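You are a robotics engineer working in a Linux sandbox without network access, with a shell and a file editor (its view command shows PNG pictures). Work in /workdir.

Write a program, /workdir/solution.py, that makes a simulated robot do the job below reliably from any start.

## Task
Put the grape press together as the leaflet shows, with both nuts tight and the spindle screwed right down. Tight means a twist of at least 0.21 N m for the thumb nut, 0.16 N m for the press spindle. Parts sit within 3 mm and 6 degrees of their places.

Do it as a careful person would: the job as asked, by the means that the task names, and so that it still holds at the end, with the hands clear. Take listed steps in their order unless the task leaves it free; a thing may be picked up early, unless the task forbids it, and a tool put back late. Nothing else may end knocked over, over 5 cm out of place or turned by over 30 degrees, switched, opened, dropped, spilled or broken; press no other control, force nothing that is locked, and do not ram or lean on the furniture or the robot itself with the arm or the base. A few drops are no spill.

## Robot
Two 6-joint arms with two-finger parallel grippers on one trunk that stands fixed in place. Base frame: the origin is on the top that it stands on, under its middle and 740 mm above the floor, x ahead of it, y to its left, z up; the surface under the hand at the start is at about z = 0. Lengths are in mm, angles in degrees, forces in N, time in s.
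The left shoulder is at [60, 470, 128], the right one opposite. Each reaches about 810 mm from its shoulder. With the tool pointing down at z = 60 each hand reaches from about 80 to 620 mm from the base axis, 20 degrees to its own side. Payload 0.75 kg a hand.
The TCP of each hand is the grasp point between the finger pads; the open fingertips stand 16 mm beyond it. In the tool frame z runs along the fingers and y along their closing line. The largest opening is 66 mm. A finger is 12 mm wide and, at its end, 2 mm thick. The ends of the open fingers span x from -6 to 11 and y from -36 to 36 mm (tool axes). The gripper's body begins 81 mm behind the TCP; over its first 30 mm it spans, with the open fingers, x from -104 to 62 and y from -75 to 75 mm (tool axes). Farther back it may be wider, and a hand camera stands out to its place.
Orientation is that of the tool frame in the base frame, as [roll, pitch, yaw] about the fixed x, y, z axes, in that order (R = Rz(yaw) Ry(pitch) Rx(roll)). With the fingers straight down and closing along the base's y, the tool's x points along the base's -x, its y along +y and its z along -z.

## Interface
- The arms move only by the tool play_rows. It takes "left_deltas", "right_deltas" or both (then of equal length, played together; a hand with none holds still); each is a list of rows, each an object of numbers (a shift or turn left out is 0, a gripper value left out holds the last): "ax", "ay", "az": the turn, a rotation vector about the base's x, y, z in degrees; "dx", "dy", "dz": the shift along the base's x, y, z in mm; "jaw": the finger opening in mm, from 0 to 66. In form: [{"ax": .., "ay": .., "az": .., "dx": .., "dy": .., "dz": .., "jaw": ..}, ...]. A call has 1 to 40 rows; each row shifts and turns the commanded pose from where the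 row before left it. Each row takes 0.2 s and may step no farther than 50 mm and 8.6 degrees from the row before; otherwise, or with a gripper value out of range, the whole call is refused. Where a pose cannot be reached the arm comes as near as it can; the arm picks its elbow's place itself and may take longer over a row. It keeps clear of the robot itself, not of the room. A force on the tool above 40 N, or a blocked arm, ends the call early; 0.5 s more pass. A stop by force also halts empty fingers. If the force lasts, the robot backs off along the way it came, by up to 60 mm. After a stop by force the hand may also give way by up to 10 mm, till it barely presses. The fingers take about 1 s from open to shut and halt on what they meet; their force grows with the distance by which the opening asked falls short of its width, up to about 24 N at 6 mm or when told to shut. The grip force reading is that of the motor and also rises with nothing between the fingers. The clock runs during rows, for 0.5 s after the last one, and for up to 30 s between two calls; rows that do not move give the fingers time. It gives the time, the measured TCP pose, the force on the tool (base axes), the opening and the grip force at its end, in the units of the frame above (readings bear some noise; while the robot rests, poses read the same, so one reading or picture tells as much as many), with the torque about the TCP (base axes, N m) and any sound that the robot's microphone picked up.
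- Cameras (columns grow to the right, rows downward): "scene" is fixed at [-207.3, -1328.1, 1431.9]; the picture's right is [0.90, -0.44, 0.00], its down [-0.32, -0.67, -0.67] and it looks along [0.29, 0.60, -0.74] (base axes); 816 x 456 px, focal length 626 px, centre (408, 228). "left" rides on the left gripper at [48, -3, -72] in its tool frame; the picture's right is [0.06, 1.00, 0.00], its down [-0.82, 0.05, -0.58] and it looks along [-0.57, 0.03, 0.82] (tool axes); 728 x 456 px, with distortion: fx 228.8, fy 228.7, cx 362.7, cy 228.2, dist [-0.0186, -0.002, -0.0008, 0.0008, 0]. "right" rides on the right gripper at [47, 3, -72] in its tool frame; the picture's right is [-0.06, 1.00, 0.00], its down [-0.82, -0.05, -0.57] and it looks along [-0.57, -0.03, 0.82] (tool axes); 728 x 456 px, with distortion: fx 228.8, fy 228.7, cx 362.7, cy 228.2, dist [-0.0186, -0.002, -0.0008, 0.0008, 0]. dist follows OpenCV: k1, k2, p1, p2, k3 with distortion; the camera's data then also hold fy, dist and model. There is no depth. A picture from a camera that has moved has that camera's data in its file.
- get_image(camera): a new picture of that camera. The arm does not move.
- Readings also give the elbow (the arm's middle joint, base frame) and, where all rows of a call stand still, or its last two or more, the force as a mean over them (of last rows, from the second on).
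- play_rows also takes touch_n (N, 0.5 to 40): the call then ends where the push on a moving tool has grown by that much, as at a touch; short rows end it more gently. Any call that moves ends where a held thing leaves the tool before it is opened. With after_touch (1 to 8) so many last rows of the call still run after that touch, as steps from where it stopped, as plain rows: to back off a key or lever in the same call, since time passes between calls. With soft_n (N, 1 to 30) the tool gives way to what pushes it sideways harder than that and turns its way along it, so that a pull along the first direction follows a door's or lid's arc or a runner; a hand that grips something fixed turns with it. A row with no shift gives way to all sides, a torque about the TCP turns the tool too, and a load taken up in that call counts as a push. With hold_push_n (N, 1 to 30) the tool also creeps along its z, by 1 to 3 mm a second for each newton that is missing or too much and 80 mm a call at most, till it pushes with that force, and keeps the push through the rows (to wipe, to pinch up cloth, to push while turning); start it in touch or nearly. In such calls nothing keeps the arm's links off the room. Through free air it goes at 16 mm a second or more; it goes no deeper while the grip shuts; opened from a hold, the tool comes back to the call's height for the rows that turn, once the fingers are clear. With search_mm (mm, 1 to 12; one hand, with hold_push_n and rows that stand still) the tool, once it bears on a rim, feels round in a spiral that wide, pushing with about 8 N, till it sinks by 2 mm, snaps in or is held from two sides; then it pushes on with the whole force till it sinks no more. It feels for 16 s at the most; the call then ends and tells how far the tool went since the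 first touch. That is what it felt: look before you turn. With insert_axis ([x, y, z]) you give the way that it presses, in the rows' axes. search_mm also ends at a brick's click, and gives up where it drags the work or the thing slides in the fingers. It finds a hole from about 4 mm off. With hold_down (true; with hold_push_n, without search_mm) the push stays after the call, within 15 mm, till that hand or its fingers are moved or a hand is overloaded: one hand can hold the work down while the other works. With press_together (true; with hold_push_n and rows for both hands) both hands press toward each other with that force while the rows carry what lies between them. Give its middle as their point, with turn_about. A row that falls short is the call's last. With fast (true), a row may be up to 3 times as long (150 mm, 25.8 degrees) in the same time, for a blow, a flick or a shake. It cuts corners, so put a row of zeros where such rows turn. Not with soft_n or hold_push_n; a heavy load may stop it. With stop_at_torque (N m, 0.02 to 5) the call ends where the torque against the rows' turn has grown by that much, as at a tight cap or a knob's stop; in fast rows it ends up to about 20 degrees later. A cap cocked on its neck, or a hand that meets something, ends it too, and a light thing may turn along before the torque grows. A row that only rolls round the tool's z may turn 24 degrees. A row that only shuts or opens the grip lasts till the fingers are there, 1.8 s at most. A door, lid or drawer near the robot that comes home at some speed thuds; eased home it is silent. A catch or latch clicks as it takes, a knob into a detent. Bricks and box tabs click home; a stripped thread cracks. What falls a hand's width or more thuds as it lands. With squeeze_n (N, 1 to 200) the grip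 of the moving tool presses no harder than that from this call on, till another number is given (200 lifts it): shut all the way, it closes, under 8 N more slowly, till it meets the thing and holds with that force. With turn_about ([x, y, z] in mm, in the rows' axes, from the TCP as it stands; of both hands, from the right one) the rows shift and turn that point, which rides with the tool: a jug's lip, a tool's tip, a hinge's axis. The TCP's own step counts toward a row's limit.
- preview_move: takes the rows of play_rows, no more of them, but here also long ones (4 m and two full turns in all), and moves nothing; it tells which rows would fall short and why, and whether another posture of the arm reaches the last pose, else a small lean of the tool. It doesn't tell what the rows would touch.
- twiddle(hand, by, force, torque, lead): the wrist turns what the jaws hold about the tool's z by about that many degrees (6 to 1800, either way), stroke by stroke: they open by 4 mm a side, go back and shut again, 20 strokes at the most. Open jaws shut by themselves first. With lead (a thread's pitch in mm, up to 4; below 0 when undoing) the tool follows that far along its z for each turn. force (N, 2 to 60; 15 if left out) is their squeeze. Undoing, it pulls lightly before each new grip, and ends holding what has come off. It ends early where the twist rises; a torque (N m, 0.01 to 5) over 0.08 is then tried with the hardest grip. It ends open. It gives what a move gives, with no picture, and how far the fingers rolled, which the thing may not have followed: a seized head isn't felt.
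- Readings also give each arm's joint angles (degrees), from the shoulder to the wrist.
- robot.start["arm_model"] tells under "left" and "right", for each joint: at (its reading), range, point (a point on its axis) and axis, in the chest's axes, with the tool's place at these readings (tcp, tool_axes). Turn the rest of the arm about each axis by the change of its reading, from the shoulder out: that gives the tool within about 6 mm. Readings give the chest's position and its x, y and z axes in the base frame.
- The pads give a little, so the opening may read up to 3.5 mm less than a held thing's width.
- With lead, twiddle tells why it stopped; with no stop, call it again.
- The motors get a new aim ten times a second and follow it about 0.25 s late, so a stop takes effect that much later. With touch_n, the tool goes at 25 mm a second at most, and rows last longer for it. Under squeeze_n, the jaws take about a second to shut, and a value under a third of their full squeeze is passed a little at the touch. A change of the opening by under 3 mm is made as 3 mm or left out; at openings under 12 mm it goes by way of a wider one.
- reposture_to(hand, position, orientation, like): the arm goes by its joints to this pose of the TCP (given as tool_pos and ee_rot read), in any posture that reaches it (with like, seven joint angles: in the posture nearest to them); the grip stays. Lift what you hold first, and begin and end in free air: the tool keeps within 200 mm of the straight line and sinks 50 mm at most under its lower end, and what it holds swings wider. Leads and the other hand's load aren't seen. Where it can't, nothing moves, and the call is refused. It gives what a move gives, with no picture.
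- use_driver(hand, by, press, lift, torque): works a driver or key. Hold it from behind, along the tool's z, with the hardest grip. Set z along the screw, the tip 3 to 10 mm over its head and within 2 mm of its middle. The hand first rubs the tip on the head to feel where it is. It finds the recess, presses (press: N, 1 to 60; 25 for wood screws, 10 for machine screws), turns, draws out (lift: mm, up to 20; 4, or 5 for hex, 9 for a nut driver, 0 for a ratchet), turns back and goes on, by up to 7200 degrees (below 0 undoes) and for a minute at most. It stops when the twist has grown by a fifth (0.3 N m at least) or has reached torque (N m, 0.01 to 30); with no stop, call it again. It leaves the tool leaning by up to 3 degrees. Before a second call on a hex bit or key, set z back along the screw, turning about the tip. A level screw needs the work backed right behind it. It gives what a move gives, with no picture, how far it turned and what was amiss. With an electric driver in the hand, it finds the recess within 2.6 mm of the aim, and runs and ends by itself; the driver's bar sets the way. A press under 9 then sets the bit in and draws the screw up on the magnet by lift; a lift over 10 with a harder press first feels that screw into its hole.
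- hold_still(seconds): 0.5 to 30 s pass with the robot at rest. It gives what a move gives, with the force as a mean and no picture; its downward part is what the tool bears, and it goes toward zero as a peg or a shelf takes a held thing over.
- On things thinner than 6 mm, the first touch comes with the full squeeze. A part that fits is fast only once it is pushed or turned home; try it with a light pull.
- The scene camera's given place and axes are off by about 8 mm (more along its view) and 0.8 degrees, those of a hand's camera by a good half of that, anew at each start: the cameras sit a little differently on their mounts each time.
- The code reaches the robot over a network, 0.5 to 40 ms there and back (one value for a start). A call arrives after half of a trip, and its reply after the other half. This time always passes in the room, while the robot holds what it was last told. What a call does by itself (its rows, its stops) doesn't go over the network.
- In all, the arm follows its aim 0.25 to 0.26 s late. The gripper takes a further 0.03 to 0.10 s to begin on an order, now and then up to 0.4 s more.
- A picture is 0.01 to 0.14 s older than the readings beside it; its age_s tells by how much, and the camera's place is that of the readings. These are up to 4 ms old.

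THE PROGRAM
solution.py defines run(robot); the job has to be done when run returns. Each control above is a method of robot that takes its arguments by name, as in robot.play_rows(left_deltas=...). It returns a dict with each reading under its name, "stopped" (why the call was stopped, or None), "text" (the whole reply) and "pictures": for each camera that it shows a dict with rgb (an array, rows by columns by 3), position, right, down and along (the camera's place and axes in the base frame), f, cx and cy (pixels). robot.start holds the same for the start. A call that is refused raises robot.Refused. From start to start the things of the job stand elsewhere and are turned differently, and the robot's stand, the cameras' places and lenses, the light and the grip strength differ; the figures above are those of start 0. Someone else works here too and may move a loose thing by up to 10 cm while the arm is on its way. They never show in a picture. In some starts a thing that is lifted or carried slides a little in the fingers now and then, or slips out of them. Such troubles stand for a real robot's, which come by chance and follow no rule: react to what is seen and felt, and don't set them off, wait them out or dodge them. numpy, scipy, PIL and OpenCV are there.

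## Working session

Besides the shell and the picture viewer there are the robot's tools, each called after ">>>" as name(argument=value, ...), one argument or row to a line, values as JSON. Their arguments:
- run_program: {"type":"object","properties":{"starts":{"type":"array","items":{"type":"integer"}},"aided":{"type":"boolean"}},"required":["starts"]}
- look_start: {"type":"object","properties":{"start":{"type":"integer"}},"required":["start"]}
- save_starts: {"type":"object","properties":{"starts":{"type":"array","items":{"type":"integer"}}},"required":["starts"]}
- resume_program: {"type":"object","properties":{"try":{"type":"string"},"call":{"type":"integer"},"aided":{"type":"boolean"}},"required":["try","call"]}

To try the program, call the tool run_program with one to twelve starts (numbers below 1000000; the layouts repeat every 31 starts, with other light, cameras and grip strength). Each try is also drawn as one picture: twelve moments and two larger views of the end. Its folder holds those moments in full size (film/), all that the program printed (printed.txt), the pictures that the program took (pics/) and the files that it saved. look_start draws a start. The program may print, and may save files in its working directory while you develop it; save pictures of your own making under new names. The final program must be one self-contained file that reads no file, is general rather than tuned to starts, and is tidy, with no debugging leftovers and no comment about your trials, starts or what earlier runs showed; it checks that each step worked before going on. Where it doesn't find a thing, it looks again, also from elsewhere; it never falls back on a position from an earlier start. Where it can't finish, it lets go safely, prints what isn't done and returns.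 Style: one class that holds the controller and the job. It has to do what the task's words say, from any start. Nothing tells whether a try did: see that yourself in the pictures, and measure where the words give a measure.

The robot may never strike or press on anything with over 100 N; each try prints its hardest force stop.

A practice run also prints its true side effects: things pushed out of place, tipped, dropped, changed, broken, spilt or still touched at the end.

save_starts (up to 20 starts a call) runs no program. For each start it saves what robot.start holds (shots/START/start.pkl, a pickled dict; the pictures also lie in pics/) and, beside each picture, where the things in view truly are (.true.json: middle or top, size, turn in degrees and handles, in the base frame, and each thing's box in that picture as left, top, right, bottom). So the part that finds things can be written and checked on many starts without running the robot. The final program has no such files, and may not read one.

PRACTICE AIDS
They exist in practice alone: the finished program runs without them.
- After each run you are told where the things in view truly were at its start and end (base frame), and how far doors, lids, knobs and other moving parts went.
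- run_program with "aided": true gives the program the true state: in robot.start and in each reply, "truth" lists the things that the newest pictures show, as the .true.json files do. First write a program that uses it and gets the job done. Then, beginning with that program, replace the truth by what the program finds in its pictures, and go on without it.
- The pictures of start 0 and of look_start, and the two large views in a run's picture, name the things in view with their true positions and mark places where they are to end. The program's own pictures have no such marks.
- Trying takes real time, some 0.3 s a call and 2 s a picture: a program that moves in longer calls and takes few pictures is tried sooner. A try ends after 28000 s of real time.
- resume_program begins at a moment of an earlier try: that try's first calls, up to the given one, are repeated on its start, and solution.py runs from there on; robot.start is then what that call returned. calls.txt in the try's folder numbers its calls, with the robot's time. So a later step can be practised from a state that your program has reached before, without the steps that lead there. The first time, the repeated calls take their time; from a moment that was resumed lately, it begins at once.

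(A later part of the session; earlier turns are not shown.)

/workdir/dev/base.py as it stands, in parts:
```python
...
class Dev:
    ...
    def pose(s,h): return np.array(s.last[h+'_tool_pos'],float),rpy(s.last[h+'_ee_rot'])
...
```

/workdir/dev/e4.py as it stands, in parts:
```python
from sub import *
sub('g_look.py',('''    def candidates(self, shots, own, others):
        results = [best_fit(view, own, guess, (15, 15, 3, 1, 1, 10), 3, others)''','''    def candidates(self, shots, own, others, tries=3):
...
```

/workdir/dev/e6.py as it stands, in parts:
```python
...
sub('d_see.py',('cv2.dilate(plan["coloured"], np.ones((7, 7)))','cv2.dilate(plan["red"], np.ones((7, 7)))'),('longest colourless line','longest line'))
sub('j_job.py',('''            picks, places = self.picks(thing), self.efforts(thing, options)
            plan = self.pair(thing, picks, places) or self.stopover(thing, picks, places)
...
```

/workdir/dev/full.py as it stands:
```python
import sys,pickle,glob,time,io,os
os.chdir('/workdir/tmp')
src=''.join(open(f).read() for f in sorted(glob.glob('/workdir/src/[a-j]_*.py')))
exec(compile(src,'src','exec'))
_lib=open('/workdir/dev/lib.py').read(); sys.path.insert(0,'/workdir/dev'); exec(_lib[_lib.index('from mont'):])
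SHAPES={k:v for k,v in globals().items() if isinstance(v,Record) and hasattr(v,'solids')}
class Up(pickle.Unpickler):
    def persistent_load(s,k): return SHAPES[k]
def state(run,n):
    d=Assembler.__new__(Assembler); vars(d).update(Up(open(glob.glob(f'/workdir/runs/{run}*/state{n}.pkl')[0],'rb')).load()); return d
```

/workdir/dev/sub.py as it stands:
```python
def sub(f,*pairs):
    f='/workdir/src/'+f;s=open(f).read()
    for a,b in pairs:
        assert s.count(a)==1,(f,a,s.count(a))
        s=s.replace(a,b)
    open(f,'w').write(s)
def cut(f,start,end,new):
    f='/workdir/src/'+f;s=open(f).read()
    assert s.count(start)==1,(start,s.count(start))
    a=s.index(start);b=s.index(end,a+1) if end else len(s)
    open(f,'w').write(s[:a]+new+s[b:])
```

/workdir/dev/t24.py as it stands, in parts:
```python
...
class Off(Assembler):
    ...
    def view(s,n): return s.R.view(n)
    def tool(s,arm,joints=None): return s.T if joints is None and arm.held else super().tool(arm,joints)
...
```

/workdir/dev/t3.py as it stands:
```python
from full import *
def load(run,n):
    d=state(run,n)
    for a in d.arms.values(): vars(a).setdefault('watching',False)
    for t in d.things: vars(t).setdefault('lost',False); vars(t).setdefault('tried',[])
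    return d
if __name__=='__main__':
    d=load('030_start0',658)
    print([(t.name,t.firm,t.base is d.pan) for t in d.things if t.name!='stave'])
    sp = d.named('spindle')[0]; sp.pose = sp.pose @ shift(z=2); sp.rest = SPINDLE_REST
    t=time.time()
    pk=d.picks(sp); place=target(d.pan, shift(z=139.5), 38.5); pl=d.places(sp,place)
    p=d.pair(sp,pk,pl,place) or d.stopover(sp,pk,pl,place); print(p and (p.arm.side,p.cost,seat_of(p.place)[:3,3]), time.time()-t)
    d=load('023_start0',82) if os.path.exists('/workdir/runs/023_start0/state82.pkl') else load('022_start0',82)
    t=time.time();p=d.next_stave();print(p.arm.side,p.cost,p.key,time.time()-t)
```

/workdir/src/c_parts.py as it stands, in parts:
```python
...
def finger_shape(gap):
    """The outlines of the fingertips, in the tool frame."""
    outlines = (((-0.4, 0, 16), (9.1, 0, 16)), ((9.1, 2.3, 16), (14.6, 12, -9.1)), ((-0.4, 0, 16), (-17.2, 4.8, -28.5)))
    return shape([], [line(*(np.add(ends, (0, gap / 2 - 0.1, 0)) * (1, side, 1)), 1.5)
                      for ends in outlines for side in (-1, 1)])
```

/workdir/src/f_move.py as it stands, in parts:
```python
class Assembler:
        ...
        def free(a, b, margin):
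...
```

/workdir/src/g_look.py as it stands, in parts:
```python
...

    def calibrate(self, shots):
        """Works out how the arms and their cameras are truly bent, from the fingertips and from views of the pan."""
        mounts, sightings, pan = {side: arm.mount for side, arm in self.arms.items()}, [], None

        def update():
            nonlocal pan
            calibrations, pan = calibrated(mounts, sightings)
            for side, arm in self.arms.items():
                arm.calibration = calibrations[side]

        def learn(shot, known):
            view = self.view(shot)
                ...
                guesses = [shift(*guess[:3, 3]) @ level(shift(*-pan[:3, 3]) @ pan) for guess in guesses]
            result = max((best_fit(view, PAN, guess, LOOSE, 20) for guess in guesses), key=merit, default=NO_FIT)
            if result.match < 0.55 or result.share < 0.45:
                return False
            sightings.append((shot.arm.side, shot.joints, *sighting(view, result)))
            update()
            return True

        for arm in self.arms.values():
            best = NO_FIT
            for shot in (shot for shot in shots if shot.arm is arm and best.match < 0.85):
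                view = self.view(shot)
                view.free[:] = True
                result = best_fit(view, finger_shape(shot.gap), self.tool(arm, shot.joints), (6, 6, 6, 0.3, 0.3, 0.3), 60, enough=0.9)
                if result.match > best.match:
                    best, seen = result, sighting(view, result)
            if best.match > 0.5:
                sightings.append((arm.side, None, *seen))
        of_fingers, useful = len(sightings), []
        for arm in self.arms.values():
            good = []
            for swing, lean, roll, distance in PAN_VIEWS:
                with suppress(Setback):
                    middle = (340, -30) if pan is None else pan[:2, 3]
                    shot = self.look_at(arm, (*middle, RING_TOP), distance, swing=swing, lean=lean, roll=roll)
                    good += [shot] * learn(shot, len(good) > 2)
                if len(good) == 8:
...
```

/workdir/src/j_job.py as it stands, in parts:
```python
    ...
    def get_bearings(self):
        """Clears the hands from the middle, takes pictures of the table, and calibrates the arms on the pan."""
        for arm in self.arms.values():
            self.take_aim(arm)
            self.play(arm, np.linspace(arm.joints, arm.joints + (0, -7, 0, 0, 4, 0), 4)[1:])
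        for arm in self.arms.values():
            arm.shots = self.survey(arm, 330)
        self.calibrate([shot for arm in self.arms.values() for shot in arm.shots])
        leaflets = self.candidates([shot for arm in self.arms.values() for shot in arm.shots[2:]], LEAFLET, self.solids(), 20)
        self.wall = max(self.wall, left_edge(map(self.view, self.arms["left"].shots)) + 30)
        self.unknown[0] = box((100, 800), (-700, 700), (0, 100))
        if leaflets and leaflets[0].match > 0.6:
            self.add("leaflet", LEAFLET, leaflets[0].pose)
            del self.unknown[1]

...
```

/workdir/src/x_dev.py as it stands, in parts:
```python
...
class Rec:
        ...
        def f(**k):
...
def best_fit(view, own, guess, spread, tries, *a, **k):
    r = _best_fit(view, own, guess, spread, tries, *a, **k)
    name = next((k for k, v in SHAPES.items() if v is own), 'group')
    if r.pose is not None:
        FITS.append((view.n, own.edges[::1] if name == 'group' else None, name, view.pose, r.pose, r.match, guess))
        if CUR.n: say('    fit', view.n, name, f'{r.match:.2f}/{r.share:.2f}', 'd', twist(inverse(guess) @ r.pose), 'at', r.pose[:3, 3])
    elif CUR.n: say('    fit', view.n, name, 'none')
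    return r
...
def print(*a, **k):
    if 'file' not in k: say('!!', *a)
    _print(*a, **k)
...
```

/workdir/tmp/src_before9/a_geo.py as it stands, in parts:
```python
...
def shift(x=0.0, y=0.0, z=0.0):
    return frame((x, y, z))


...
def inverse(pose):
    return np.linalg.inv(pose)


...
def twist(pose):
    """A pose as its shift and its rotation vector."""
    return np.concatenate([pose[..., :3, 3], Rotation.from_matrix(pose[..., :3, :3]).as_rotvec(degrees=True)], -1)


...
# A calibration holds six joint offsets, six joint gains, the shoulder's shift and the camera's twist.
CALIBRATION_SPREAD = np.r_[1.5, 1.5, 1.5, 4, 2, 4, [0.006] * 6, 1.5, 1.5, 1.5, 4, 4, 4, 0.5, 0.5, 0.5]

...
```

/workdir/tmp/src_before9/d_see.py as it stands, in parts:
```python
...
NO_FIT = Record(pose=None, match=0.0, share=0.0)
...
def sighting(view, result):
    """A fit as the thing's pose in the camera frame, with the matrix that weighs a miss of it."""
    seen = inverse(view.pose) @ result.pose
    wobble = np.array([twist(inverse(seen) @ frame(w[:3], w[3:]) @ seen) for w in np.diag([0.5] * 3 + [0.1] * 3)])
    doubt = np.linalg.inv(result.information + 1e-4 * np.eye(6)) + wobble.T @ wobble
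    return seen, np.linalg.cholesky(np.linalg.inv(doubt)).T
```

```bash
cd /workdir/dev; ./lg 043_start10 "^== thumb nut call 786" 190 | grep -v truth | head -50; awk '$1>=787 && $1<=826' ../runs/043_start10/trace.txt | cut -c1-230
```

```text
== thumb nut call 786 t=1262 cpu=223
== on thumb nut call 786 t=1262 cpu=223
786 stance right 6
795   gauge [115.    0.  175.9] change [ 0.2 -0.4  0.2  0.2]
799   wind -117>112 True twist 0.03 tips [120.    1.9 180.3] F [-3, -9, -1.8] T [0.03, -0.27, 0.03] g 27.0
801 play_rows stopped in row 8 (right hand): the held thing left the tool; the commanded pose is now the | stopped in row 8 (right hand): the held thing left the tool; the commanded pose is 
!! Setback: the fingers slid off the thumb nut.
801 RECOVER
== trouble call 801 t=1304 cpu=227
== recovered call 804 t=1308 cpu=227
== on thumb nut call 804 t=1308 cpu=227
804 stance right 6
805 reposture_to  | 
814   gauge [115.    0.  175.4] change [-0.7  1.8  2.5 -0.1]
!! Setback: the fingers slid off the thumb nut.
821 RECOVER
== trouble call 821 t=1344 cpu=233
== recovered call 824 t=1348 cpu=233
== on thumb nut call 824 t=1348 cpu=233
824 stance right 6
833   gauge [115.    0.  175.5] change [ 0.1  1.   1.2 -0. ]
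837   wind -117>110 True twist 0.12 tips [121.3   0.  180.7] F [0.9, -3.9, 1.3] T [-0.1, 0.06, 0.12] g 27.0
839 play_rows stopped in row 24 (right hand): the held thing left the tool; the commanded pose is now th | stopped in row 24 (right hand): the held thing left the tool; the commanded pose is
!! Setback: the fingers slid off the thumb nut.
839 RECOVER
== trouble call 839 t=1390 cpu=237
== recovered call 842 t=1393 cpu=237
== on thumb nut call 842 t=1393 cpu=237
842 stance right 6
843 reposture_to  | 
848   gauge [115.    0.  174.4] change [ 3.7  3.4 -0.3  1.3]
852   wind -117>112 True twist 0.08 tips [119.6   1.3 179.3] F [8, 4.4, 7.7] T [-0.17, -0.02, 0.07] g 27.0
854 play_rows stopped in row 13 (right hand): the held thing left the tool; the commanded pose is now th | stopped in row 13 (right hand): the held thing left the tool; the commanded pose is
!! Setback: the fingers slid off the thumb nut.
854 RECOVER
== trouble call 854 t=1428 cpu=241
== recovered call 857 t=1431 cpu=241
== on thumb nut call 857 t=1431 cpu=241
857 stance right 6
858 reposture_to  | 
864   gauge [115.   0. 173.] change [ 0.  -2.7 -0.6 -0.2]
868   wind -117>112 True twist 0.10 tips [122.8   0.3 176.9] F [-5.5, -11.2, 1.1] T [-0.02, -0.24, 0.1] g 27.0
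!! Setback: the fingers slid off the thumb nut.
870 RECOVER
== trouble call 870 t=1471 cpu=244
873 play_rows stopped in row 4 (right hand): the held thing left the tool; the commanded pose is now the | stopped in row 4 (right hand): the held thing left the tool; the commanded pose is 
== recovered call 873 t=1474 cpu=245
== on thumb nut call 873 t=1474 cpu=245
873 stance right 4
874 reposture_to  | 
787 play_ l 19 d [-85.5 470.5  -5.6  20.3  26.6  43.6] p [290.3 417.7 304.5] q [ 13.1 -22.7  98.   -0.4 102.8  -1.9] F [7.5, -2.2, 5.3] T [-0.05, -0.12, 0.0] g 38.1 0.0 
788 play_ r 16 d [127.8 363.3 -30.7   5.8  -9.7  35.7] p [403.4 -64.2 268.4] q [ 50.   37.4  25.9  -0.7 106.9  -2.4] F [-10.3, -12.6, -9.0] T [0.13, -0.15, -0.03] g 42.0 0.0 
790 play_ r 1 d [0 0 0 0 0 0] p [403.3 -63.5 268.4] q [ 50.   37.3  26.   -0.6 106.6  -2.6] F [2.9, 2.5, 3.2] T [-0.17, 0.13, -0.03] g 48.0 0.0 
791 play_ r 2 d [-17.3 -16.  -36.4  -4.4   2.3  -0.2] p [389.1 -78.5 215.9] q [50.6 31.2 47.1 -1.6 98.5 -2.3] F [11.1, 13.6, 5.9] T [-0.03, 0.08, -0.01] g 48.0 0.1 
792 play_ r 1 d [-1.7 -1.6  2.7  0.1 -0.1  0. ] p [388.  -79.  218.4] q [50.6 30.8 47.1 -1.6 98.6 -2.3] F [10.1, 12.8, 4.9] T [0.2, -0.11, 0.02] g 48.0 0.1 
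793 play_ r 1 d [-0.3  0.   1.1  0.1 -0.1  0. ] p [387.  -79.9 218.8] q [50.7 30.8 47.1 -1.6 98.9 -2.2] F [6.6, 7.1, -0.5] T [0.23, -0.08, 0.07] g 48.0 0.1 
794 play_ r 1 d [ 1.5  1.9  5.5  0.8 -0.7  0. ] p [386.8 -79.6 221.7] q [50.7 30.4 47.2 -1.6 98.7 -2.2] F [2.4, 2.7, -2.5] T [-0.17, 0.13, 0.03] g 48.0 0.1 
796 play_ r 8 d [  2.    2.6 -32.5  -1.6   1.4   0.3] p [386.7 -78.  203.4] q [50.8 30.  51.4 -1.6 95.2 -2.1] F [-0.9, -1.8, -1.7] T [0.16, -0.17, 0.06] g 48.0 0.1 
797 play_ r 15 d [  0.    0.    0.   -8.9  -5.9 114.2] p [386.8 -78.1 203.4] q [  50.8   30.    51.4   -1.6   95.1 -116.5] F [6.1, 8.2, 4.0] T [-0.16, 0.12, -0.05] g 39.9 0.0 
798 play_ r 4 d [-2.  -1.5 -2.3 -0.3  0.3 -0.2] p [385.2 -79.9 199. ] q [  50.8   30.    52.3   -1.7   95.1 -116.8] F [3.8, 4.8, 2.1] T [-0.14, 0.16, 0.0] g 39.9 0.1 
799 play_ r 29 d [   0.     0.     0.    16.7   10.4 -228.6] p [388.8 -84.8 199.9] q [ 50.4  29.8  52.4  -2.3  95.4 112.2] F [-3.0, -9.0, -1.8] T [0.03, -0.27, 0.03] g 27.0 27.5 
800 play_ r 29 d [  0.    0.    0.  -16.8 -10.4 228.9] p [384.4 -80.2 200.6] q [  50.9   29.8   52.3   -1.7   95.3 -116.6] F [-7.0, -6.9, -6.0] T [0.15, -0.12, -0.01] g 39.9 0.2 
801 play_ r 29 d [   0.     0.     0.    16.8   10.4 -228.9] p [384.2 -82.4 204.2] q [ 50.8  29.4  52.4  -1.7  95.6 -76.2] F [-0.3, -0.6, -0.7] T [0.2, -0.11, 0.01] g 0.0 22.3 STOP
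803 play_ r 1 d [-0.7 -0.2 14.9  1.5 -1.2  0. ] p [384.6 -82.6 204.3] q [ 50.8  29.4  52.4  -1.8  95.5 -76.7] F [3.6, 5.1, -1.2] T [-0.08, 0.15, 0.0] g 0.0 22.2 
804 play_ r 9 d [-3.3 -0.4 43.3 -0.2  0.3 -0.1] p [380.4 -85.4 265.4] q [ 50.9  31.   37.5  -1.8 107.  -76.8] F [-11.3, -12.3, -9.6] T [0.15, -0.04, 0.05] g 0.0 21.4 
805 repos r 0 d [0 0 0 0 0 0] p [380.  -85.9 268.3] q [ 50.9  31.1  36.7  -1.8 107.6 -76.8] F [-8.0, -8.5, -7.5] T [0.12, -0.15, 0.0] g 0.0 21.9 
806 play_ r 13 d [ 22.6  24.1  -2.7  12.6   5.6 -73.6] p [400.4 -62.7 269.7] q [ 50.3  36.7  26.9  -0.4 106.3  -2.6] F [-11.9, -13.1, -9.8] T [-0.01, -0.11, 0.01] g 0.0 22.4 
808 play_ r 7 d [-48.  -64.  118.3  10.8  -8.5   5.3] p [ 358.6 -119.5  375.8] q [48.6 13.5 45.5  2.2 98.8 -8.3] F [6.5, 9.3, 5.8] T [0.07, -0.12, -0.05] g 0.0 21.9 
809 play_ r 1 d [0 0 0 0 0 0] p [ 358.2 -119.2  377. ] q [48.6 13.5 45.3  2.3 98.9 -8.3] F [1.8, 1.6, 3.0] T [0.06, 0.02, 0.0] g 66.0 0.0 
811 play_ r 1 d [0 0 0 0 0 0] p [ 358.2 -119.3  376.7] q [48.6 13.5 45.3  2.3 98.9 -8.3] F [1.4, 1.2, 2.8] T [0.02, 0.01, 0.0] g 48.0 0.1 
812 play_ r 8 d [  41.7   42.8 -173.   -16.    13.    -3.6] p [395.  -82.7 219.9] q [48.9 30.9 46.7  0.6 98.4 -5.1] F [-5.3, -6.8, -2.3] T [0.08, -0.09, 0.03] g 48.0 0.1 
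813 play_ r 1 d [ 2.  -1.2  0.9  0.1 -0.1 -0.2] p [395.4 -83.3 218. ] q [48.9 31.2 46.6  0.4 98.7 -5. ] F [-8.2, -9.4, -5.0] T [0.11, -0.01, 0.03] g 48.0 0.0 
815 play_ r 8 d [-1.9  2.2 -7.9  0.2 -1.1  0.3] p [395.4 -82.3 196.3] q [49.1 31.1 51.  -0.1 95.2 -5.1] F [-2.3, -2.1, -4.3] T [0.17, -0.1, -0.01] g 48.0 0.1 
816 play_ r 15 d [  0.    0.    0.   -7.1  -7.7 112.7] p [396.3 -81.9 196.7] q [  49.2   31.    51.1   -0.3   94.7 -117.6] F [4.1, 4.3, -0.4] T [0.02, 0.0, -0.01] g 39.9 0.0 
817 play_ r 4 d [-3.4 -0.7 -2.7 -0.5  0.4 -0.2] p [392.6 -84.3 194.4] q [  49.3   30.6   52.1   -0.3   95.1 -117.7] F [-4.0, -5.7, -6.2] T [0.16, -0.11, 0.02] g 39.9 0.0 
818 play_ r 4 d [ 2.3  0.8  1.   0.2 -0.1  0. ] p [395.4 -81.2 203.3] q [  49.3   30.6   50.4   -0.3   95.2 -117.7] F [4.5, 7.5, 5.1] T [-0.13, 0.15, -0.02] g 39.9 0.1 
819 play_ r 4 d [-3.3 -1.1 -1.5  0.3 -0.3  0.2] p [392.2 -84.  195.6] q [  49.4   29.3   54.1   -0.3   93.  -117.8] F [3.9, 3.6, 1.1] T [-0.09, 0.14, 0.01] g 39.9 0.0 
820 play_ r 4 d [ 2.   0.7  0.7  0.3 -0.4  0. ] p [392.3 -83.8 200.6] q [  49.4   29.3   53.1   -0.3   93.7 -117.8] F [-3.2, -4.5, -3.4] T [0.01, 0.05, 0.02] g 39.9 0.1 
821 play_ r 29 d [   0.     0.     0.    15.8   16.7 -226.7] p [392.9 -83.4 203.5] q [ 49.4  28.9  53.4  -0.2  93.1 109.5] F [-0.8, -1.7, -1.0] T [0.06, -0.18, -0.01] g 0.0 21.6 
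823 play_ r 1 d [-0.6 -0.9  4.   0.3 -0.2  0.5] p [392.6 -83.3 203.4] q [ 49.4  28.9  53.4  -0.1  93.2 109.8] F [3.9, 3.3, 1.5] T [-0.09, -0.04, -0.07] g 0.0 21.9 
824 play_ r 9 d [-2.6 -3.  41.4 -0.6  0.5 -0.1] p [389.2 -87.9 253. ] q [ 49.4  30.9  40.3  -0.3 104.4 109.5] F [-10.8, -12.1, -8.8] T [0.18, -0.08, 0.01] g 0.0 22.0 
825 play_ r 19 d [ 17.2  20.1  16.   -6.2 -17.3 111. ] p [406.5 -68.  266.9] q [ 49.4  33.7  33.   -0.4 102.   -2.5] F [-3.8, -3.7, -1.4] T [-0.14, 0.09, -0.03] g 0.0 22.1 
```

```bash
cd /workdir/dev; cat sh.py; grep -n "fit 7[89][0-9]\|fit 8[0-4][0-9]" ../runs/043_start10/log.txt | cut -c1-150 | head -40; grep "truth.*nut" ../runs/043_start10/log.txt | tail -12 | cut -c1-200; ls ../runs/043_start10 | grep scene
```

```text
"""sh.py run scale x0 y0 x1 y1 n... : pictures with fits"""
from lib import *
R=Run(sys.argv[1]);sc=int(sys.argv[2]);x0,y0,x1,y1=map(int,sys.argv[3:7]);ims=[]
for n in sys.argv[7:]:
    if n[0]=='s': ims.append(cv2.resize(cv2.imread(f'{R.dir}/scene{n[1:]}.png')[90:90+(y1-y0)//2,300:300+(x1-x0)//2],None,fx=2*sc,fy=2*sc,interpolation=cv2.INTER_CUBIC))
    elif n[0]=='r': ims.append(cv2.resize(cv2.imread(f'{R.dir}/v{n[1:]}.png')[y0:y1,x0:x1],None,fx=sc,fy=sc,interpolation=cv2.INTER_CUBIC))
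    else: ims.append(R.show(int(n),sc)[y0*sc:y1*sc,x0*sc:x1*sc])
c=min(len(ims),max(1,1900//((x1-x0)*sc)))
mont(ims,c,'/workdir/tmp/a.png',1,sys.argv[7:])
946:    fit 780 NUT 0.82/0.56 d [ 1.8  0.8  0.1  0.3 -0.8 -0. ] at [393.1 -71.  176. ]
952:    fit 786 group 0.67/0.03 d [ 0.1  1.   1.4 -0.   0.1  0.5] at [388.8  47.3   1.4]
953:    fit 786 NUT 0.79/1.00 d [-1.2 -0.2 -1.3  0.7 -1.2 -0. ] at [392.7 -68.5 175.3]
954:    fit 786 NUT 0.75/1.00 d [-2.2 -0.8 -6.   0.6 -0.9  2.9] at [392.1 -67.4 176.6]
955:    fit 786 NUT 0.31/1.00 d [-1.1 -0.2 -5.  -0.1 -0.4 -1.9] at [392.7 -68.5 184.6]
959:    fit 789 group 0.46/0.69 d [-0.1  0.1  0.   0.1 -0.1 -0.1] at [387.9  47.4   0. ]
960:    fit 789 NUT 0.74/1.00 d [ 0.5 -0.6  0.9  0.7  1.  -0.7] at [390.2 -67.6 177.1]
961:    fit 789 NUT 0.76/1.00 d [ 0.7 -0.8 -4.3  0.7  0.4  4.8] at [390.1 -67.9 178. ]
962:    fit 789 NUT 0.41/1.00 d [ 0.9 -0.8  1.  -0.5 -0.1 -0.8] at [390.1 -68.1 190.2]
963:    fit 795 group 0.51/0.47 d [ 0.2  0.4 -0.2  0.1 -0.4  0.2] at [388.3  47.3  -0.2]
964:    fit 795 NUT 0.75/1.00 d [ 0.8 -1.1 -0.1  0.2  0.3 -0. ] at [390.4 -67.4 176.4]
975:    fit 807 group 0.41/0.69 d [ 1.4  4.4 -1.2  0.1 -0.1  0.3] at [391.6  45.1  -1.2]
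976:    fit 807 NUT 0.29/1.00 d [ 0.1  2.9  0.2 -0.4  0.8  0.6] at [388.6 -65.2 175.8]
977:    fit 807 NUT 0.27/1.00 d [-3.6  0.1  0.4  0.5  0.   0. ] at [387.7 -69.8 182.1]
978:    fit 807 NUT 0.24/1.00 d [0.9 0.3 0.3 0.1 0.7 1.2] at [390.9 -66.6 188.9]
979:    fit 810 group 0.56/0.92 d [ 2.   4.6 -0.6 -0.3  0.4  1.3] at [391.9  44.5  -0.6]
980:    fit 810 NUT 0.74/1.00 d [-0.5  1.4  1.1 -0.3 -1.2 -0.4] at [397.7 -70.8 174.8]
981:    fit 810 NUT 0.80/1.00 d [-2.3  1.2 -1.1 -0.4 -1.3 -0. ] at [396.5 -72.2 178.6]
982:    fit 810 NUT 0.75/1.00 d [-3.3  1.1 -6.1 -0.4 -1.2 -0.2] at [395.8 -73.  180.6]
983:    fit 814 group 0.51/0.48 d [ 0.5  0.7  0.3  0.  -0.2 -0.2] at [392.6  44.1   0.3]
984:    fit 814 NUT 0.80/1.00 d [-1.4  0.4  0.3  0.2 -0.3  0.1] at [397.2 -70.7 176.2]
992:    fit 826 group 0.48/0.72 d [-0.7  1.3  0.3 -0.1  0.4  0.6] at [392.6  44.2   0.3]
993:    fit 826 NUT 0.76/1.00 d [-0.3  1.3  1.3 -0.3 -0.7  2.2] at [399.1 -71.2 176.1]
994:    fit 826 NUT 0.74/1.00 d [-0.7  1.3 -3.7 -0.5 -0.6  2.5] at [398.8 -71.4 177.1]
995:    fit 826 NUT 0.69/1.00 d [-1.1  1.3 -9.6 -0.4 -0.1 -5.1] at [398.5 -71.7 178.2]
996:    fit 833 group 0.51/0.49 d [ 0.4  0.9 -0.2  0.  -0.3  0.1] at [393.6  43.8  -0.2]
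997:    fit 833 NUT 0.75/1.00 d [-1.6  0.1  0.1  0.1 -0.4 -0.1] at [399.6 -71.1 176. ]
1008:    fit 845 group 0.39/0.74 d [ 1.2  1.3 -0.6 -0.2  0.4 -1.7] at [393.8  41.6  -0.6]
1009:    fit 845 NUT 0.74/1.00 d [ 4.2  3.3 -0.3 -0.9  0.8  2.4] at [395.2 -74.2 174.9]
1010:    fit 845 NUT 0.24/1.00 d [2.8 2.8 1.2 0.5 0.8 1. ] at [396.6 -73.7 182.3]
1011:    fit 845 NUT 0.24/1.00 d [ 1.5  1.  -1.2 -0.4  0.1  1.4] at [398.  -72.1 186.9]
1012:    fit 848 group 0.39/0.48 d [ 0.1  0.6 -0.7 -0.3  0.1 -0.9] at [393.   42.7  -0.7]
1013:    fit 848 NUT 0.79/1.00 d [ 3.7  3.4 -0.3 -0.2  0.2  1.3] at [395.7 -74.3 174.9]
      truth {'name': 'thumb nut', 'centre': [384.0, -72.0, 219.0], 'yaw': 55.0, 'tilt': 1, 'foot_top_z': [211.0, 226.0]}
      truth {'name': 'thumb nut', 'centre': [388.0, -71.0, 211.0], 'yaw': 55.0, 'tilt': 0, 'foot_top_z': [204.0, 218.0]}
      truth {'name': 'thumb nut', 'centre': [388.0, -73.0, 184.0], 'yaw': 55.0, 'tilt': 3, 'foot_top_z': [176.0, 192.0]}
scene755.png
scene802.png
scene822.png
scene840.png
scene855.png
scene871.png
scene901.png
```

```bash
cd /workdir/dev; ./lg 043_start10 "^873 stance" 150 | grep -v "truth\|^==\|RECOVER" | head -24; python sh.py 043_start10 3 230 120 500 340 795 814 848 r795; python - <<'EOF'
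from t3 import *
np.set_printoptions(precision=2,suppress=True,linewidth=200)
for r in ('043_start10','043_start4','043_start8','043_start5','043_start3','043_start43','043_start9','043_start11'):
    n=min(int(f.split('state')[1][:-4]) for f in glob.glob(f'/workdir/runs/{r}/state*.pkl')); d=load(r,n)
    for a in d.arms.values(): print(r,a.side,a.calibration[:6],a.calibration[12:])
EOF
```

```text
873 stance right 4
874 reposture_to  | 
879   gauge [115.    0.  171.3] change [-4.2  1.2 -0.9 -0.1]
882   gauge [115.    0.  171.3] change [ 0.1 -0.4 -0.   1.7]
883   wind -12>-10 True twist 0.08 tips [114.7   1.6 176.4] F [-1.3, -2.9, -0.1] T [0.02, -0.21, 0.08] g 27.3
884   wind -10>-6 True twist 0.05 tips [114.7   1.5 176.4] F [1.5, 1.1, -0.2] T [-0.11, -0.07, 0.05] g 27.0
885   wind -6>-3 True twist -0.02 tips [114.7   1.6 176.5] F [-7.1, -8.9, -4.7] T [0.07, -0.2, -0.02] g 27.0
886   wind -3>1 True twist 0.08 tips [114.8   1.4 176.5] F [1.7, 1.3, -0.4] T [-0.15, -0.06, 0.08] g 27.0
887   wind 1>4 True twist 0.05 tips [114.8   1.4 176.6] F [-7.3, -9.8, -4.9] T [0.04, -0.2, 0.05] g 27.0
888   wind 4>8 True twist 0.05 tips [114.8   1.3 176.6] F [-4.9, -5.9, -3] T [0.02, -0.2, 0.05] g 27.0
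889   wind 8>11 True twist 0.09 tips [114.8   1.3 176.7] F [-9.4, -12.7, -7.9] T [0.04, -0.24, 0.09] g 27.0
890   wind 11>15 True twist 0.06 tips [114.6   1.2 176.7] F [-9.3, -11.5, -8.7] T [0.03, -0.28, 0.06] g 27.0
891   wind 15>18 True twist 0.07 tips [114.7   1.2 176.6] F [-10.1, -12.2, -8.5] T [0.03, -0.24, 0.07] g 27.0
892   wind 18>22 True twist 0.06 tips [114.7   1.1 176.6] F [-7.5, -10.7, -6.1] T [0.03, -0.18, 0.06] g 27.0
895   wind -117>111 True twist 0.06 tips [118.9   1.2 175.9] F [4.8, 2.2, 5] T [0, -0.29, 0.06] g 27.0
897   gauge [115.   0. 170.] change [-0.3  2.2 -0.4 -0.1]
898   wind -117>111 True twist 0.02 tips [114.4  -0.  175.9] F [4.6, 1.9, -0.6] T [-0.11, -0.06, 0.02] g 27.0
!! Setback: the fingers slid off the thumb nut.
903 play_rows stopped in row 6 (right hand): the held thing left the tool; the commanded pose is now the | stopped in row 6 (right hand): the held thi
903 stance right 2
904 reposture_to  | 
909   gauge [115.    0.  169.7] change [-2.3 -2.   0.5  0.4]
912   gauge [115.    0.  170.3] change [ 0.2  0.1  0.6 -0.5]
913   wind -12>-9 True twist 0.04 tips [113.6   2.5 176.4] F [-9.2, -11.8, -7.3] T [0.23, -0.14, 0.04] g 28.8
043_start10 left [ 0.8  -0.02  0.14 -0.24  0.19  1.11] [ 0.1   0.05  0.55  2.82 -1.53 -4.74 -0.27  0.11  0.21]
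043_start10 right [ 0.78  0.79 -0.8   0.56 -2.16  2.63] [-0.1  -0.05 -1.18 -0.42  0.27 12.63 -0.01 -0.03 -0.18]
043_start4 left [-1.55  0.58 -0.78  4.02 -0.34  6.19] [-0.05 -1.46  0.3  -4.63 -4.06  6.16  0.15  0.09  0.24]
043_start4 right [ 0.8   0.58  0.02 -2.   -0.9  -2.56] [ 0.05  1.46  0.61  4.16  2.96 10.79  0.24  0.12 -0.19]
043_start8 left [ 1.3  -0.36  0.42 -2.91  1.31 -1.47] [ 0.12 -0.59  0.67 -0.34 -3.76  6.95 -0.35  0.06 -0.13]
043_start8 right [ 0.7   0.31 -0.35 -2.05  0.86 -1.21] [-0.12  0.59  0.   -1.23 -0.73 -0.22 -0.15  0.06  0.06]
043_start5 left [-0.03  0.13 -1.17 -0.53 -2.21 -0.11] [-0.05  0.65  0.98  1.26 -5.85 -9.78  0.3  -0.11 -0.17]
043_start5 right [-0.74 -0.32  0.15  0.47 -0.46 -3.56] [ 0.05 -0.65  0.04  0.92 -1.1  -3.22 -0.35  0.15 -0.  ]
043_start3 left [-1.36  0.21 -0.57  0.03 -1.22  0.12] [-0.14  0.54 -0.11  3.    2.12 -0.96 -0.3  -0.21 -0.35]
043_start3 right [-0.99 -0.43  0.24 -0.33  3.3  -0.64] [ 0.14 -0.54  0.08  0.06  1.35 -3.78  0.11 -0.26  0.12]
043_start43 left [ 0.09 -0.36  0.31  0.21  1.84 -1.7 ] [ 0.07 -0.15  0.31  4.37 -2.47 -3.25 -0.46  0.6   0.32]
043_start43 right [ 1.04 -0.03 -0.15 -1.19  0.1  -1.96] [-0.07  0.15  0.11  2.62 -6.46  3.47 -0.21 -0.1  -0.06]
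043_start9 left [-0.1  -0.82  0.89 -0.02  0.34 -3.15] [ 0.    0.5   0.26  2.99 -4.48  4.48 -0.48  0.08  0.  ]
043_start9 right [ 0.12  0.06 -0.59  1.04  2.21  0.73] [-0.   -0.5   0.07  0.96 -2.26 -5.24 -0.28  0.51  0.19]
043_start11 left [-0.72  0.1   0.34  1.87 -0.6   1.55] [-0.1  -0.74  0.63  1.37 -2.63  7.6  -0.28  0.07  0.36]
043_start11 right [-0.87 -0.01  0.04  1.33  1.91 -3.83] [ 0.1   0.74  0.51 -3.63 -2.83 -3.39 -0.1  -0.31 -0.14]
```

View /workdir/tmp/a.png

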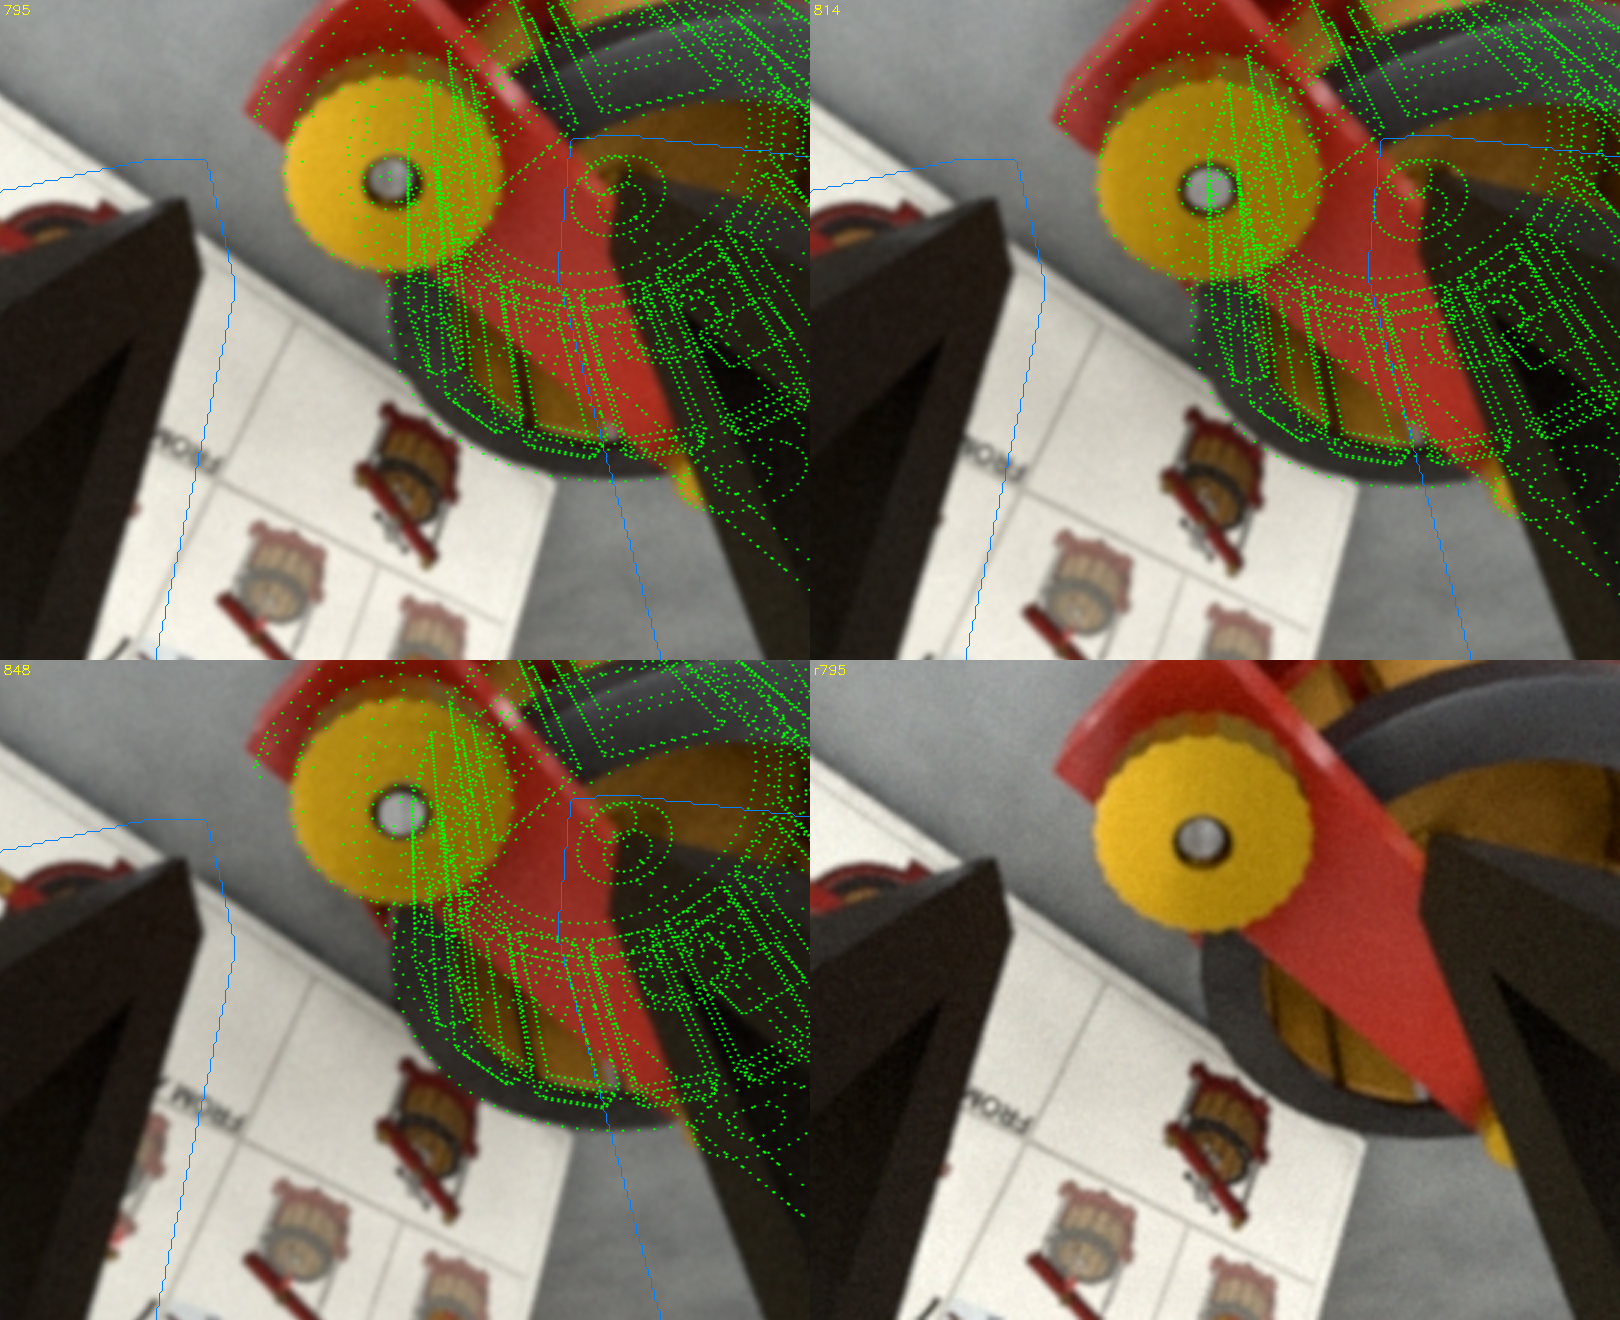

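```bash
cd /workdir/dev; cat > t25.py <<'EOF'
from t3 import *
np.set_printoptions(precision=1,suppress=True,linewidth=200)
for r in sys.argv[1:]:
    R=Run(r)
    print(r,[(f[0],R.meta[f[0]]['side'][0],round(f[5],2)) for f in R.fits if f[2]=='group' and len(f[1])<150 and f[0]<30][:12])
    for side in ('left','right'):
        ns=[n for n in sorted(R.meta) if R.meta[n]['side']==side and R.meta[n]['grip'] is None and n>110 and 'camera' in R.meta[n]]
        for lo,hi in ((60,70),(36,50),(15,35)):
            res=[]
            for n in [n for n in ns if lo<R.meta[n]['gap']<hi][:10]:
                v=R.view(n); v.free[:]=True
                x=best_fit(v,finger_shape(R.meta[n]['gap']),v.tool,(6,6,6,0.3,0.3,0.3),20,enough=0.9)
                if x.match>0.55: res.append(np.r_[x.match*10,twist(inverse(v.tool)@x.pose)[:3]])
            if res: print('  ',side,lo,len(res),np.median(res,0),np.std(res,0))
EOF
OMP_NUM_THREADS=1 python t25.py 043_start10 043_start4 043_start8 043_start5 > /tmp/a.txt & OMP_NUM_THREADS=1 python t25.py 043_start3 043_start43 043_start9 043_start11; wait; cat /tmp/a.txt
```

```text
043_start3 [(8, 'l', np.float64(0.87)), (17, 'r', np.float64(0.93))]
   left 60 2 [ 9.7 -0.3  0.2 -0. ] [0.1 0.  0.  0. ]
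   left 36 10 [ 9.6 -0.2  0.2 -0.1] [0.4 0.1 0.  0.3]
   left 15 10 [ 9.4 -0.1  0.2 -0.5] [0.7 0.2 0.  0.7]
   right 60 7 [ 9.3 -0.3 -0.3  0.1] [0.1 0.  0.  0.1]
   right 36 2 [ 9.3 -0.2 -0.3 -0.1] [0.1 0.  0.  0.2]
   right 15 10 [ 9.2 -0.5 -0.4  0.8] [0.2 0.1 0.  0.3]
043_start43 [(8, 'l', np.float64(0.85)), (10, 'l', np.float64(0.83)), (12, 'l', np.float64(0.89)), (17, 'r', np.float64(0.93))]
   left 60 3 [ 9.4 -0.6  0.3 -0. ] [0.4 0.  0.  0.1]
   left 36 10 [ 9.1 -0.7  0.4  0.2] [0.7 0.1 0.  0.4]
   left 15 10 [ 9.1 -0.4  0.3 -0.5] [0.3 0.1 0.  0.3]
   right 36 10 [ 9.1 -0.5 -0.3 -0.2] [0.1 0.1 0.  0.2]
   right 15 10 [ 8.9 -0.5 -0.4 -0.1] [0.2 0.1 0.  0.3]
043_start9 [(8, 'l', np.float64(0.95)), (17, 'r', np.float64(0.91))]
   left 60 1 [ 9.6 -0.3  0.2 -0.3] [0. 0. 0. 0.]
   left 36 5 [ 9.8 -0.3  0.1 -0.3] [0.5 0.1 0.  0.3]
   left 15 10 [ 8.2 -0.6  0.1  0.4] [0.8 0.3 0.  0.7]
   right 60 2 [ 9.4 -0.5 -0.2 -0.1] [0.3 0.  0.  0.1]
   right 36 10 [ 9.7 -0.5 -0.2 -0.1] [0.2 0.1 0.  0.3]
   right 15 10 [ 9.3 -0.5 -0.1 -0.1] [0.4 0.2 0.  0.5]
043_start11 [(8, 'l', np.float64(0.88)), (17, 'r', np.float64(0.93))]
   left 60 5 [ 9.5 -0.5  0.  -0.3] [0.2 0.  0.  0.1]
   left 36 10 [ 9.4 -0.6  0.  -0.2] [0.3 0.1 0.  0.2]
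   left 15 10 [ 8.8 -0.7 -0.   0.5] [0.2 0.2 0.  0.4]
   right 36 3 [ 9.5 -0.5 -0.1  0.2] [0.1 0.  0.  0.1]
   right 15 10 [ 9.1 -0.8 -0.1  1. ] [0.3 0.2 0.  0.7]
043_start10 [(8, 'l', np.float64(0.93)), (17, 'r', np.float64(0.57)), (19, 'r', np.float64(0.56)), (21, 'r', np.float64(0.58)), (23, 'r', np.float64(0.62))]
   left 60 4 [ 9.2 -0.5 -0.1  0.1] [0.3 0.  0.1 0.2]
   left 36 10 [ 9.5 -0.5 -0.2  0.1] [0.3 0.1 0.  0.3]
   left 15 10 [ 9.4 -0.5 -0.2  0.2] [0.3 0.3 0.  0.7]
   right 60 3 [ 9.5  0.5  1.3 -6.4] [1.4 0.3 0.4 0.9]
   right 36 10 [ 9.   0.5  1.2 -6.2] [0.2 0.1 0.  0.2]
   right 15 10 [ 8.9  0.4  1.3 -6. ] [0.4 0.1 0.  0.3]
043_start4 [(8, 'l', np.float64(0.95)), (17, 'r', np.float64(0.63)), (19, 'r', np.float64(0.66)), (21, 'r', np.float64(0.63)), (23, 'r', np.float64(0.64))]
   left 60 10 [ 9.4 -0.2  0.3 -0.3] [0.2 0.  0.  0.1]
   left 36 10 [ 9.4 -0.2  0.3 -0.3] [0.3 0.1 0.  0.1]
   left 15 10 [ 9.  -0.2  0.2 -0.2] [0.3 0.2 0.1 0.5]
   right 60 10 [ 9.1  0.  -0.2 -2.5] [0.4 0.  0.  0.2]
   right 36 10 [ 9.2  0.  -0.2 -2.4] [0.2 0.1 0.  0.1]
   right 15 10 [ 8.9 -0.  -0.2 -2.3] [0.5 0.2 0.1 0.7]
043_start8 [(8, 'l', np.float64(0.94)), (17, 'r', np.float64(0.96))]
   left 60 2 [ 9.5 -0.  -0.2 -0.6] [0.1 0.  0.  0.1]
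   left 36 9 [ 9.4 -0.1 -0.3 -0.5] [0.2 0.1 0.  0.3]
   left 15 4 [ 9.  -0.4 -0.3  0.2] [0.3 0.1 0.  0.2]
   right 60 10 [ 9.6 -0.3  0.3 -0. ] [0.3 0.  0.  0.1]
   right 36 10 [ 9.1 -0.4  0.3  0.1] [0.6 0.1 0.  0.3]
   right 15 10 [ 9.2 -0.4  0.3  0.3] [0.3 0.2 0.  0.6]
043_start5 [(8, 'l', np.float64(0.74)), (10, 'l', np.float64(0.71)), (12, 'l', np.float64(0.68)), (14, 'l', np.float64(0.76)), (17, 'r', np.float64(0.97))]
   left 60 10 [ 9.3 -2.6 -0.1  6.3] [0.3 0.1 0.  0.2]
   left 36 1 [ 9.  -2.8 -0.1  7.1] [0. 0. 0. 0.]
   right 60 10 [ 9.4 -0.1 -0.   0. ] [0.2 0.  0.  0.1]
   right 15 10 [ 9.1  0.   0.  -0.2] [0.4 0.2 0.  0.4]
```

```bash
cd /workdir/dev; python - <<'EOF'
from sub import *
sub('a_geo.py', ("1.5, 1.5, 1.5, 4, 4, 4, 0.5, 0.5, 0.5]", "1.5, 1.5, 1.5, 4, 4, 10, 0.5, 0.5, 0.5]"))
cut('g_look.py', '    def calibrate(self', '        """Works out how', '''    def see_fingers(self, shots):
        """The best sighting of the fingertips in one arm's pictures, or None. Its camera may be far off along its view."""
        best, seen = Record(match=0.5), None
        for shot, along in product(shots, (0, 5, -5, 10, -10, 15, -15, 20, -20, 26, -26)):
            view = self.view(shot)
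            view.free[:] = True
            guess = shift(*along * view.pose[:3, 2]) @ self.tool(shot.arm, shot.joints)
            result = best_fit(view, finger_shape(shot.gap), guess, (6, 6, 6, 0.3, 0.3, 0.3), 25, enough=0.9)
            if result.match > best.match:
                best, seen = result, (shot.arm.side, None, *sighting(view, result))
            if best.match > 0.9:
                break
        return seen

    def calibrate(self):
''')
cut('g_look.py', '''        for arm in self.arms.values():
            best = NO_FIT''', '        of_fingers, useful', '')
sub('g_look.py', ('''        mounts, sightings, pan = {side: arm.mount for side, arm in self.arms.items()}, [], None
''', '''        mounts, pan = {side: arm.mount for side, arm in self.arms.items()}, None
        sightings = [seen for arm in self.arms.values() if (seen := self.see_fingers(arm.shots))]
'''))
sub('j_job.py', ("self.calibrate([shot for arm in self.arms.values() for shot in arm.shots])", "self.calibrate()"))
EOF
sed -n '/def calibrate/,/def add/p' ../src/g_look.py
cat > t26.py <<'EOF'
from t3 import *
np.set_printoptions(precision=1,suppress=True,linewidth=200)
import __main__
_bf=best_fit; log=[]
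for r in sys.argv[1:]:
    R=Run(r); n=min(int(f.split('state')[1][:-4]) for f in glob.glob(f'{R.dir}/state*.pkl')); d=load(r,n)
    for a in d.arms.values():
        cal=a.calibration; a.calibration=np.zeros(21)
        shots=[Record(arm=a,picture=dict(m['pic'],rgb=cv2.imread(f'{R.dir}/v{k}.png')[...,::-1]),joints=m['joints'],gap=m['gap']) for k,m in sorted(R.meta.items()) if m['side']==a.side][:4]
        import full
        best=[]
        def bf(*x,**k):
            y=_bf(*x,**k); best.append(y.match); return y
        full.best_fit=bf
        t=time.time(); s=d.see_fingers(shots); cam=inverse(a.mount)@inverse(s[2])
        print(r,a.side,len(best),round(max(best),2),round(time.time()-t,1),twist(cam)[:3],'was',cal[15:18],flush=True)
EOF
OMP_NUM_THREADS=1 python t26.py 043_start10 043_start4 043_start8 043_start5 040_start13 040_start14 040_start15 > /tmp/a.txt & OMP_NUM_THREADS=1 python t26.py 043_start3 043_start43 043_start9 043_start11 042_start6 041_start7 041_start12; wait; cat /tmp/a.txt
```

```text
    def calibrate(self):
        """Works out how the arms and their cameras are truly bent, from the fingertips and from views of the pan."""
        mounts, pan = {side: arm.mount for side, arm in self.arms.items()}, None
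        sightings = [seen for arm in self.arms.values() if (seen := self.see_fingers(arm.shots))]

        def update():
            nonlocal pan
            calibrations, pan = calibrated(mounts, sightings)
            for side, arm in self.arms.items():
                arm.calibration = calibrations[side]

        def learn(shot, known):
            view = self.view(shot)
            guesses = [pan] if known else likely_places(view, PAN, 3 if pan is None else 1)
            if pan is not None:
                guesses = [shift(*guess[:3, 3]) @ level(shift(*-pan[:3, 3]) @ pan) for guess in guesses]
            result = max((best_fit(view, PAN, guess, LOOSE, 20) for guess in guesses), key=merit, default=NO_FIT)
            if result.match < 0.55 or result.share < 0.45:
                return False
            sightings.append((shot.arm.side, shot.joints, *sighting(view, result)))
            update()
            return True

        of_fingers, useful = len(sightings), []
        for arm in self.arms.values():
            good = []
            for swing, lean, roll, distance in PAN_VIEWS:
                with suppress(Setback):
                    middle = (340, -30) if pan is None else pan[:2, 3]
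                    shot = self.look_at(arm, (*middle, RING_TOP), distance, swing=swing, lean=lean, roll=roll)
                    good += [shot] * learn(shot, len(good) > 2)
                if len(good) == 8:
                    break
            if len(good) < 4:
                raise Setback("the pan was not found")
            useful += good
        if turn := right_way_round(map(self.view, useful), pan):
            pan = pan @ about(2, turn)
            sightings[of_fingers:] = [(shot.arm.side, shot.joints, *sighting(view, best_fit(view, PAN, pan, LOOSE, 6)))
                                      for shot in useful for view in [self.view(shot)]]
            update()
        self.pan = self.add("pan", PAN, pan)

    def add(self, name, own, pose, base=None):
043_start3 left 12 0.91 2.5 [ 2.5  2.2 -1.3] was [ 3.   2.1 -1. ]
043_start3 right 1 0.93 0.0 [ 0.4  0.9 -3.9] was [ 0.1  1.3 -3.8]
043_start43 left 44 0.9 9.6 [ 4.5 -2.4 -3.8] was [ 4.4 -2.5 -3.3]
043_start43 right 2 0.93 0.4 [ 3.1 -6.8  3.2] was [ 2.6 -6.5  3.5]
043_start9 left 1 0.95 0.2 [ 2.7 -4.5  4.5] was [ 3.  -4.5  4.5]
043_start9 right 1 0.91 0.1 [ 2.  -2.5 -5.4] was [ 1.  -2.3 -5.2]
043_start11 left 23 0.96 4.9 [ 1.3 -3.   7.6] was [ 1.4 -2.6  7.6]
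043_start11 right 1 0.93 0.1 [-3.7 -3.1 -3.5] was [-3.6 -2.8 -3.4]
042_start6 left 1 0.92 0.0 [ 2.3 -1.3  0.5] was [ 2.  -1.2  0.5]
042_start6 right 1 0.95 0.0 [ 1.6  1.3 -6.2] was [ 1.2  1.7 -5.9]
041_start7 left 1 0.9 0.0 [ 1.5  0.3 -0.4] was [ 1.5  0.2 -0.4]
041_start7 right 1 0.92 0.0 [ 0.6 -1.9 -3.4] was [ 0.8 -1.4 -3. ]
041_start12 left 1 0.9 0.0 [ 1.1 -3.7 -6.1] was [ 1.3 -3.6 -5.7]
041_start12 right 1 0.93 0.0 [-1.4  2.2  4.7] was [-1.8  2.4  4.9]
043_start10 left 1 0.93 0.1 [ 3.  -1.8 -4.9] was [ 2.8 -1.5 -4.7]
043_start10 right 5 0.92 0.9 [-1.7 -2.9 18.1] was [-0.4  0.3 12.6]
043_start4 left 2 0.95 0.3 [-5.1 -4.5  6.2] was [-4.6 -4.1  6.2]
043_start4 right 3 0.96 0.6 [ 4.7  1.3 12.9] was [ 4.2  3.  10.8]
043_start8 left 1 0.94 0.2 [-0.2 -3.7  7.2] was [-0.3 -3.8  7. ]
043_start8 right 1 0.96 0.0 [-1.4 -0.9 -0.3] was [-1.2 -0.7 -0.2]
043_start5 left 2 0.91 0.2 [  1.2  -5.  -16.1] was [ 1.3 -5.8 -9.8]
043_start5 right 1 0.97 0.0 [ 1.4 -0.9 -3.2] was [ 0.9 -1.1 -3.2]
040_start13 left 1 0.93 0.0 [-0.9  0.6 -6.7] was [-1.7  1.  -6.4]
040_start13 right 1 0.96 0.0 [ 1.6  0.4 -0.9] was [ 1.9  0.8 -0.7]
040_start14 left 2 0.9 0.4 [ 0.6 -0.6  0.9] was [ 0.2 -0.   1.2]
040_start14 right 1 0.92 0.0 [ 1.3 -1.7 -2.2] was [ 1.3 -1.2 -2.1]Traceback (most recent call last):
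  File "/workdir/dev/t26.py", line 6, in <module>
    R=Run(r); n=min(int(f.split('state')[1][:-4]) for f in glob.glob(f'{R.dir}/state*.pkl')); d=load(r,n)
  File "<string>", line 33, in __init__
IndexError: list index out of range
```

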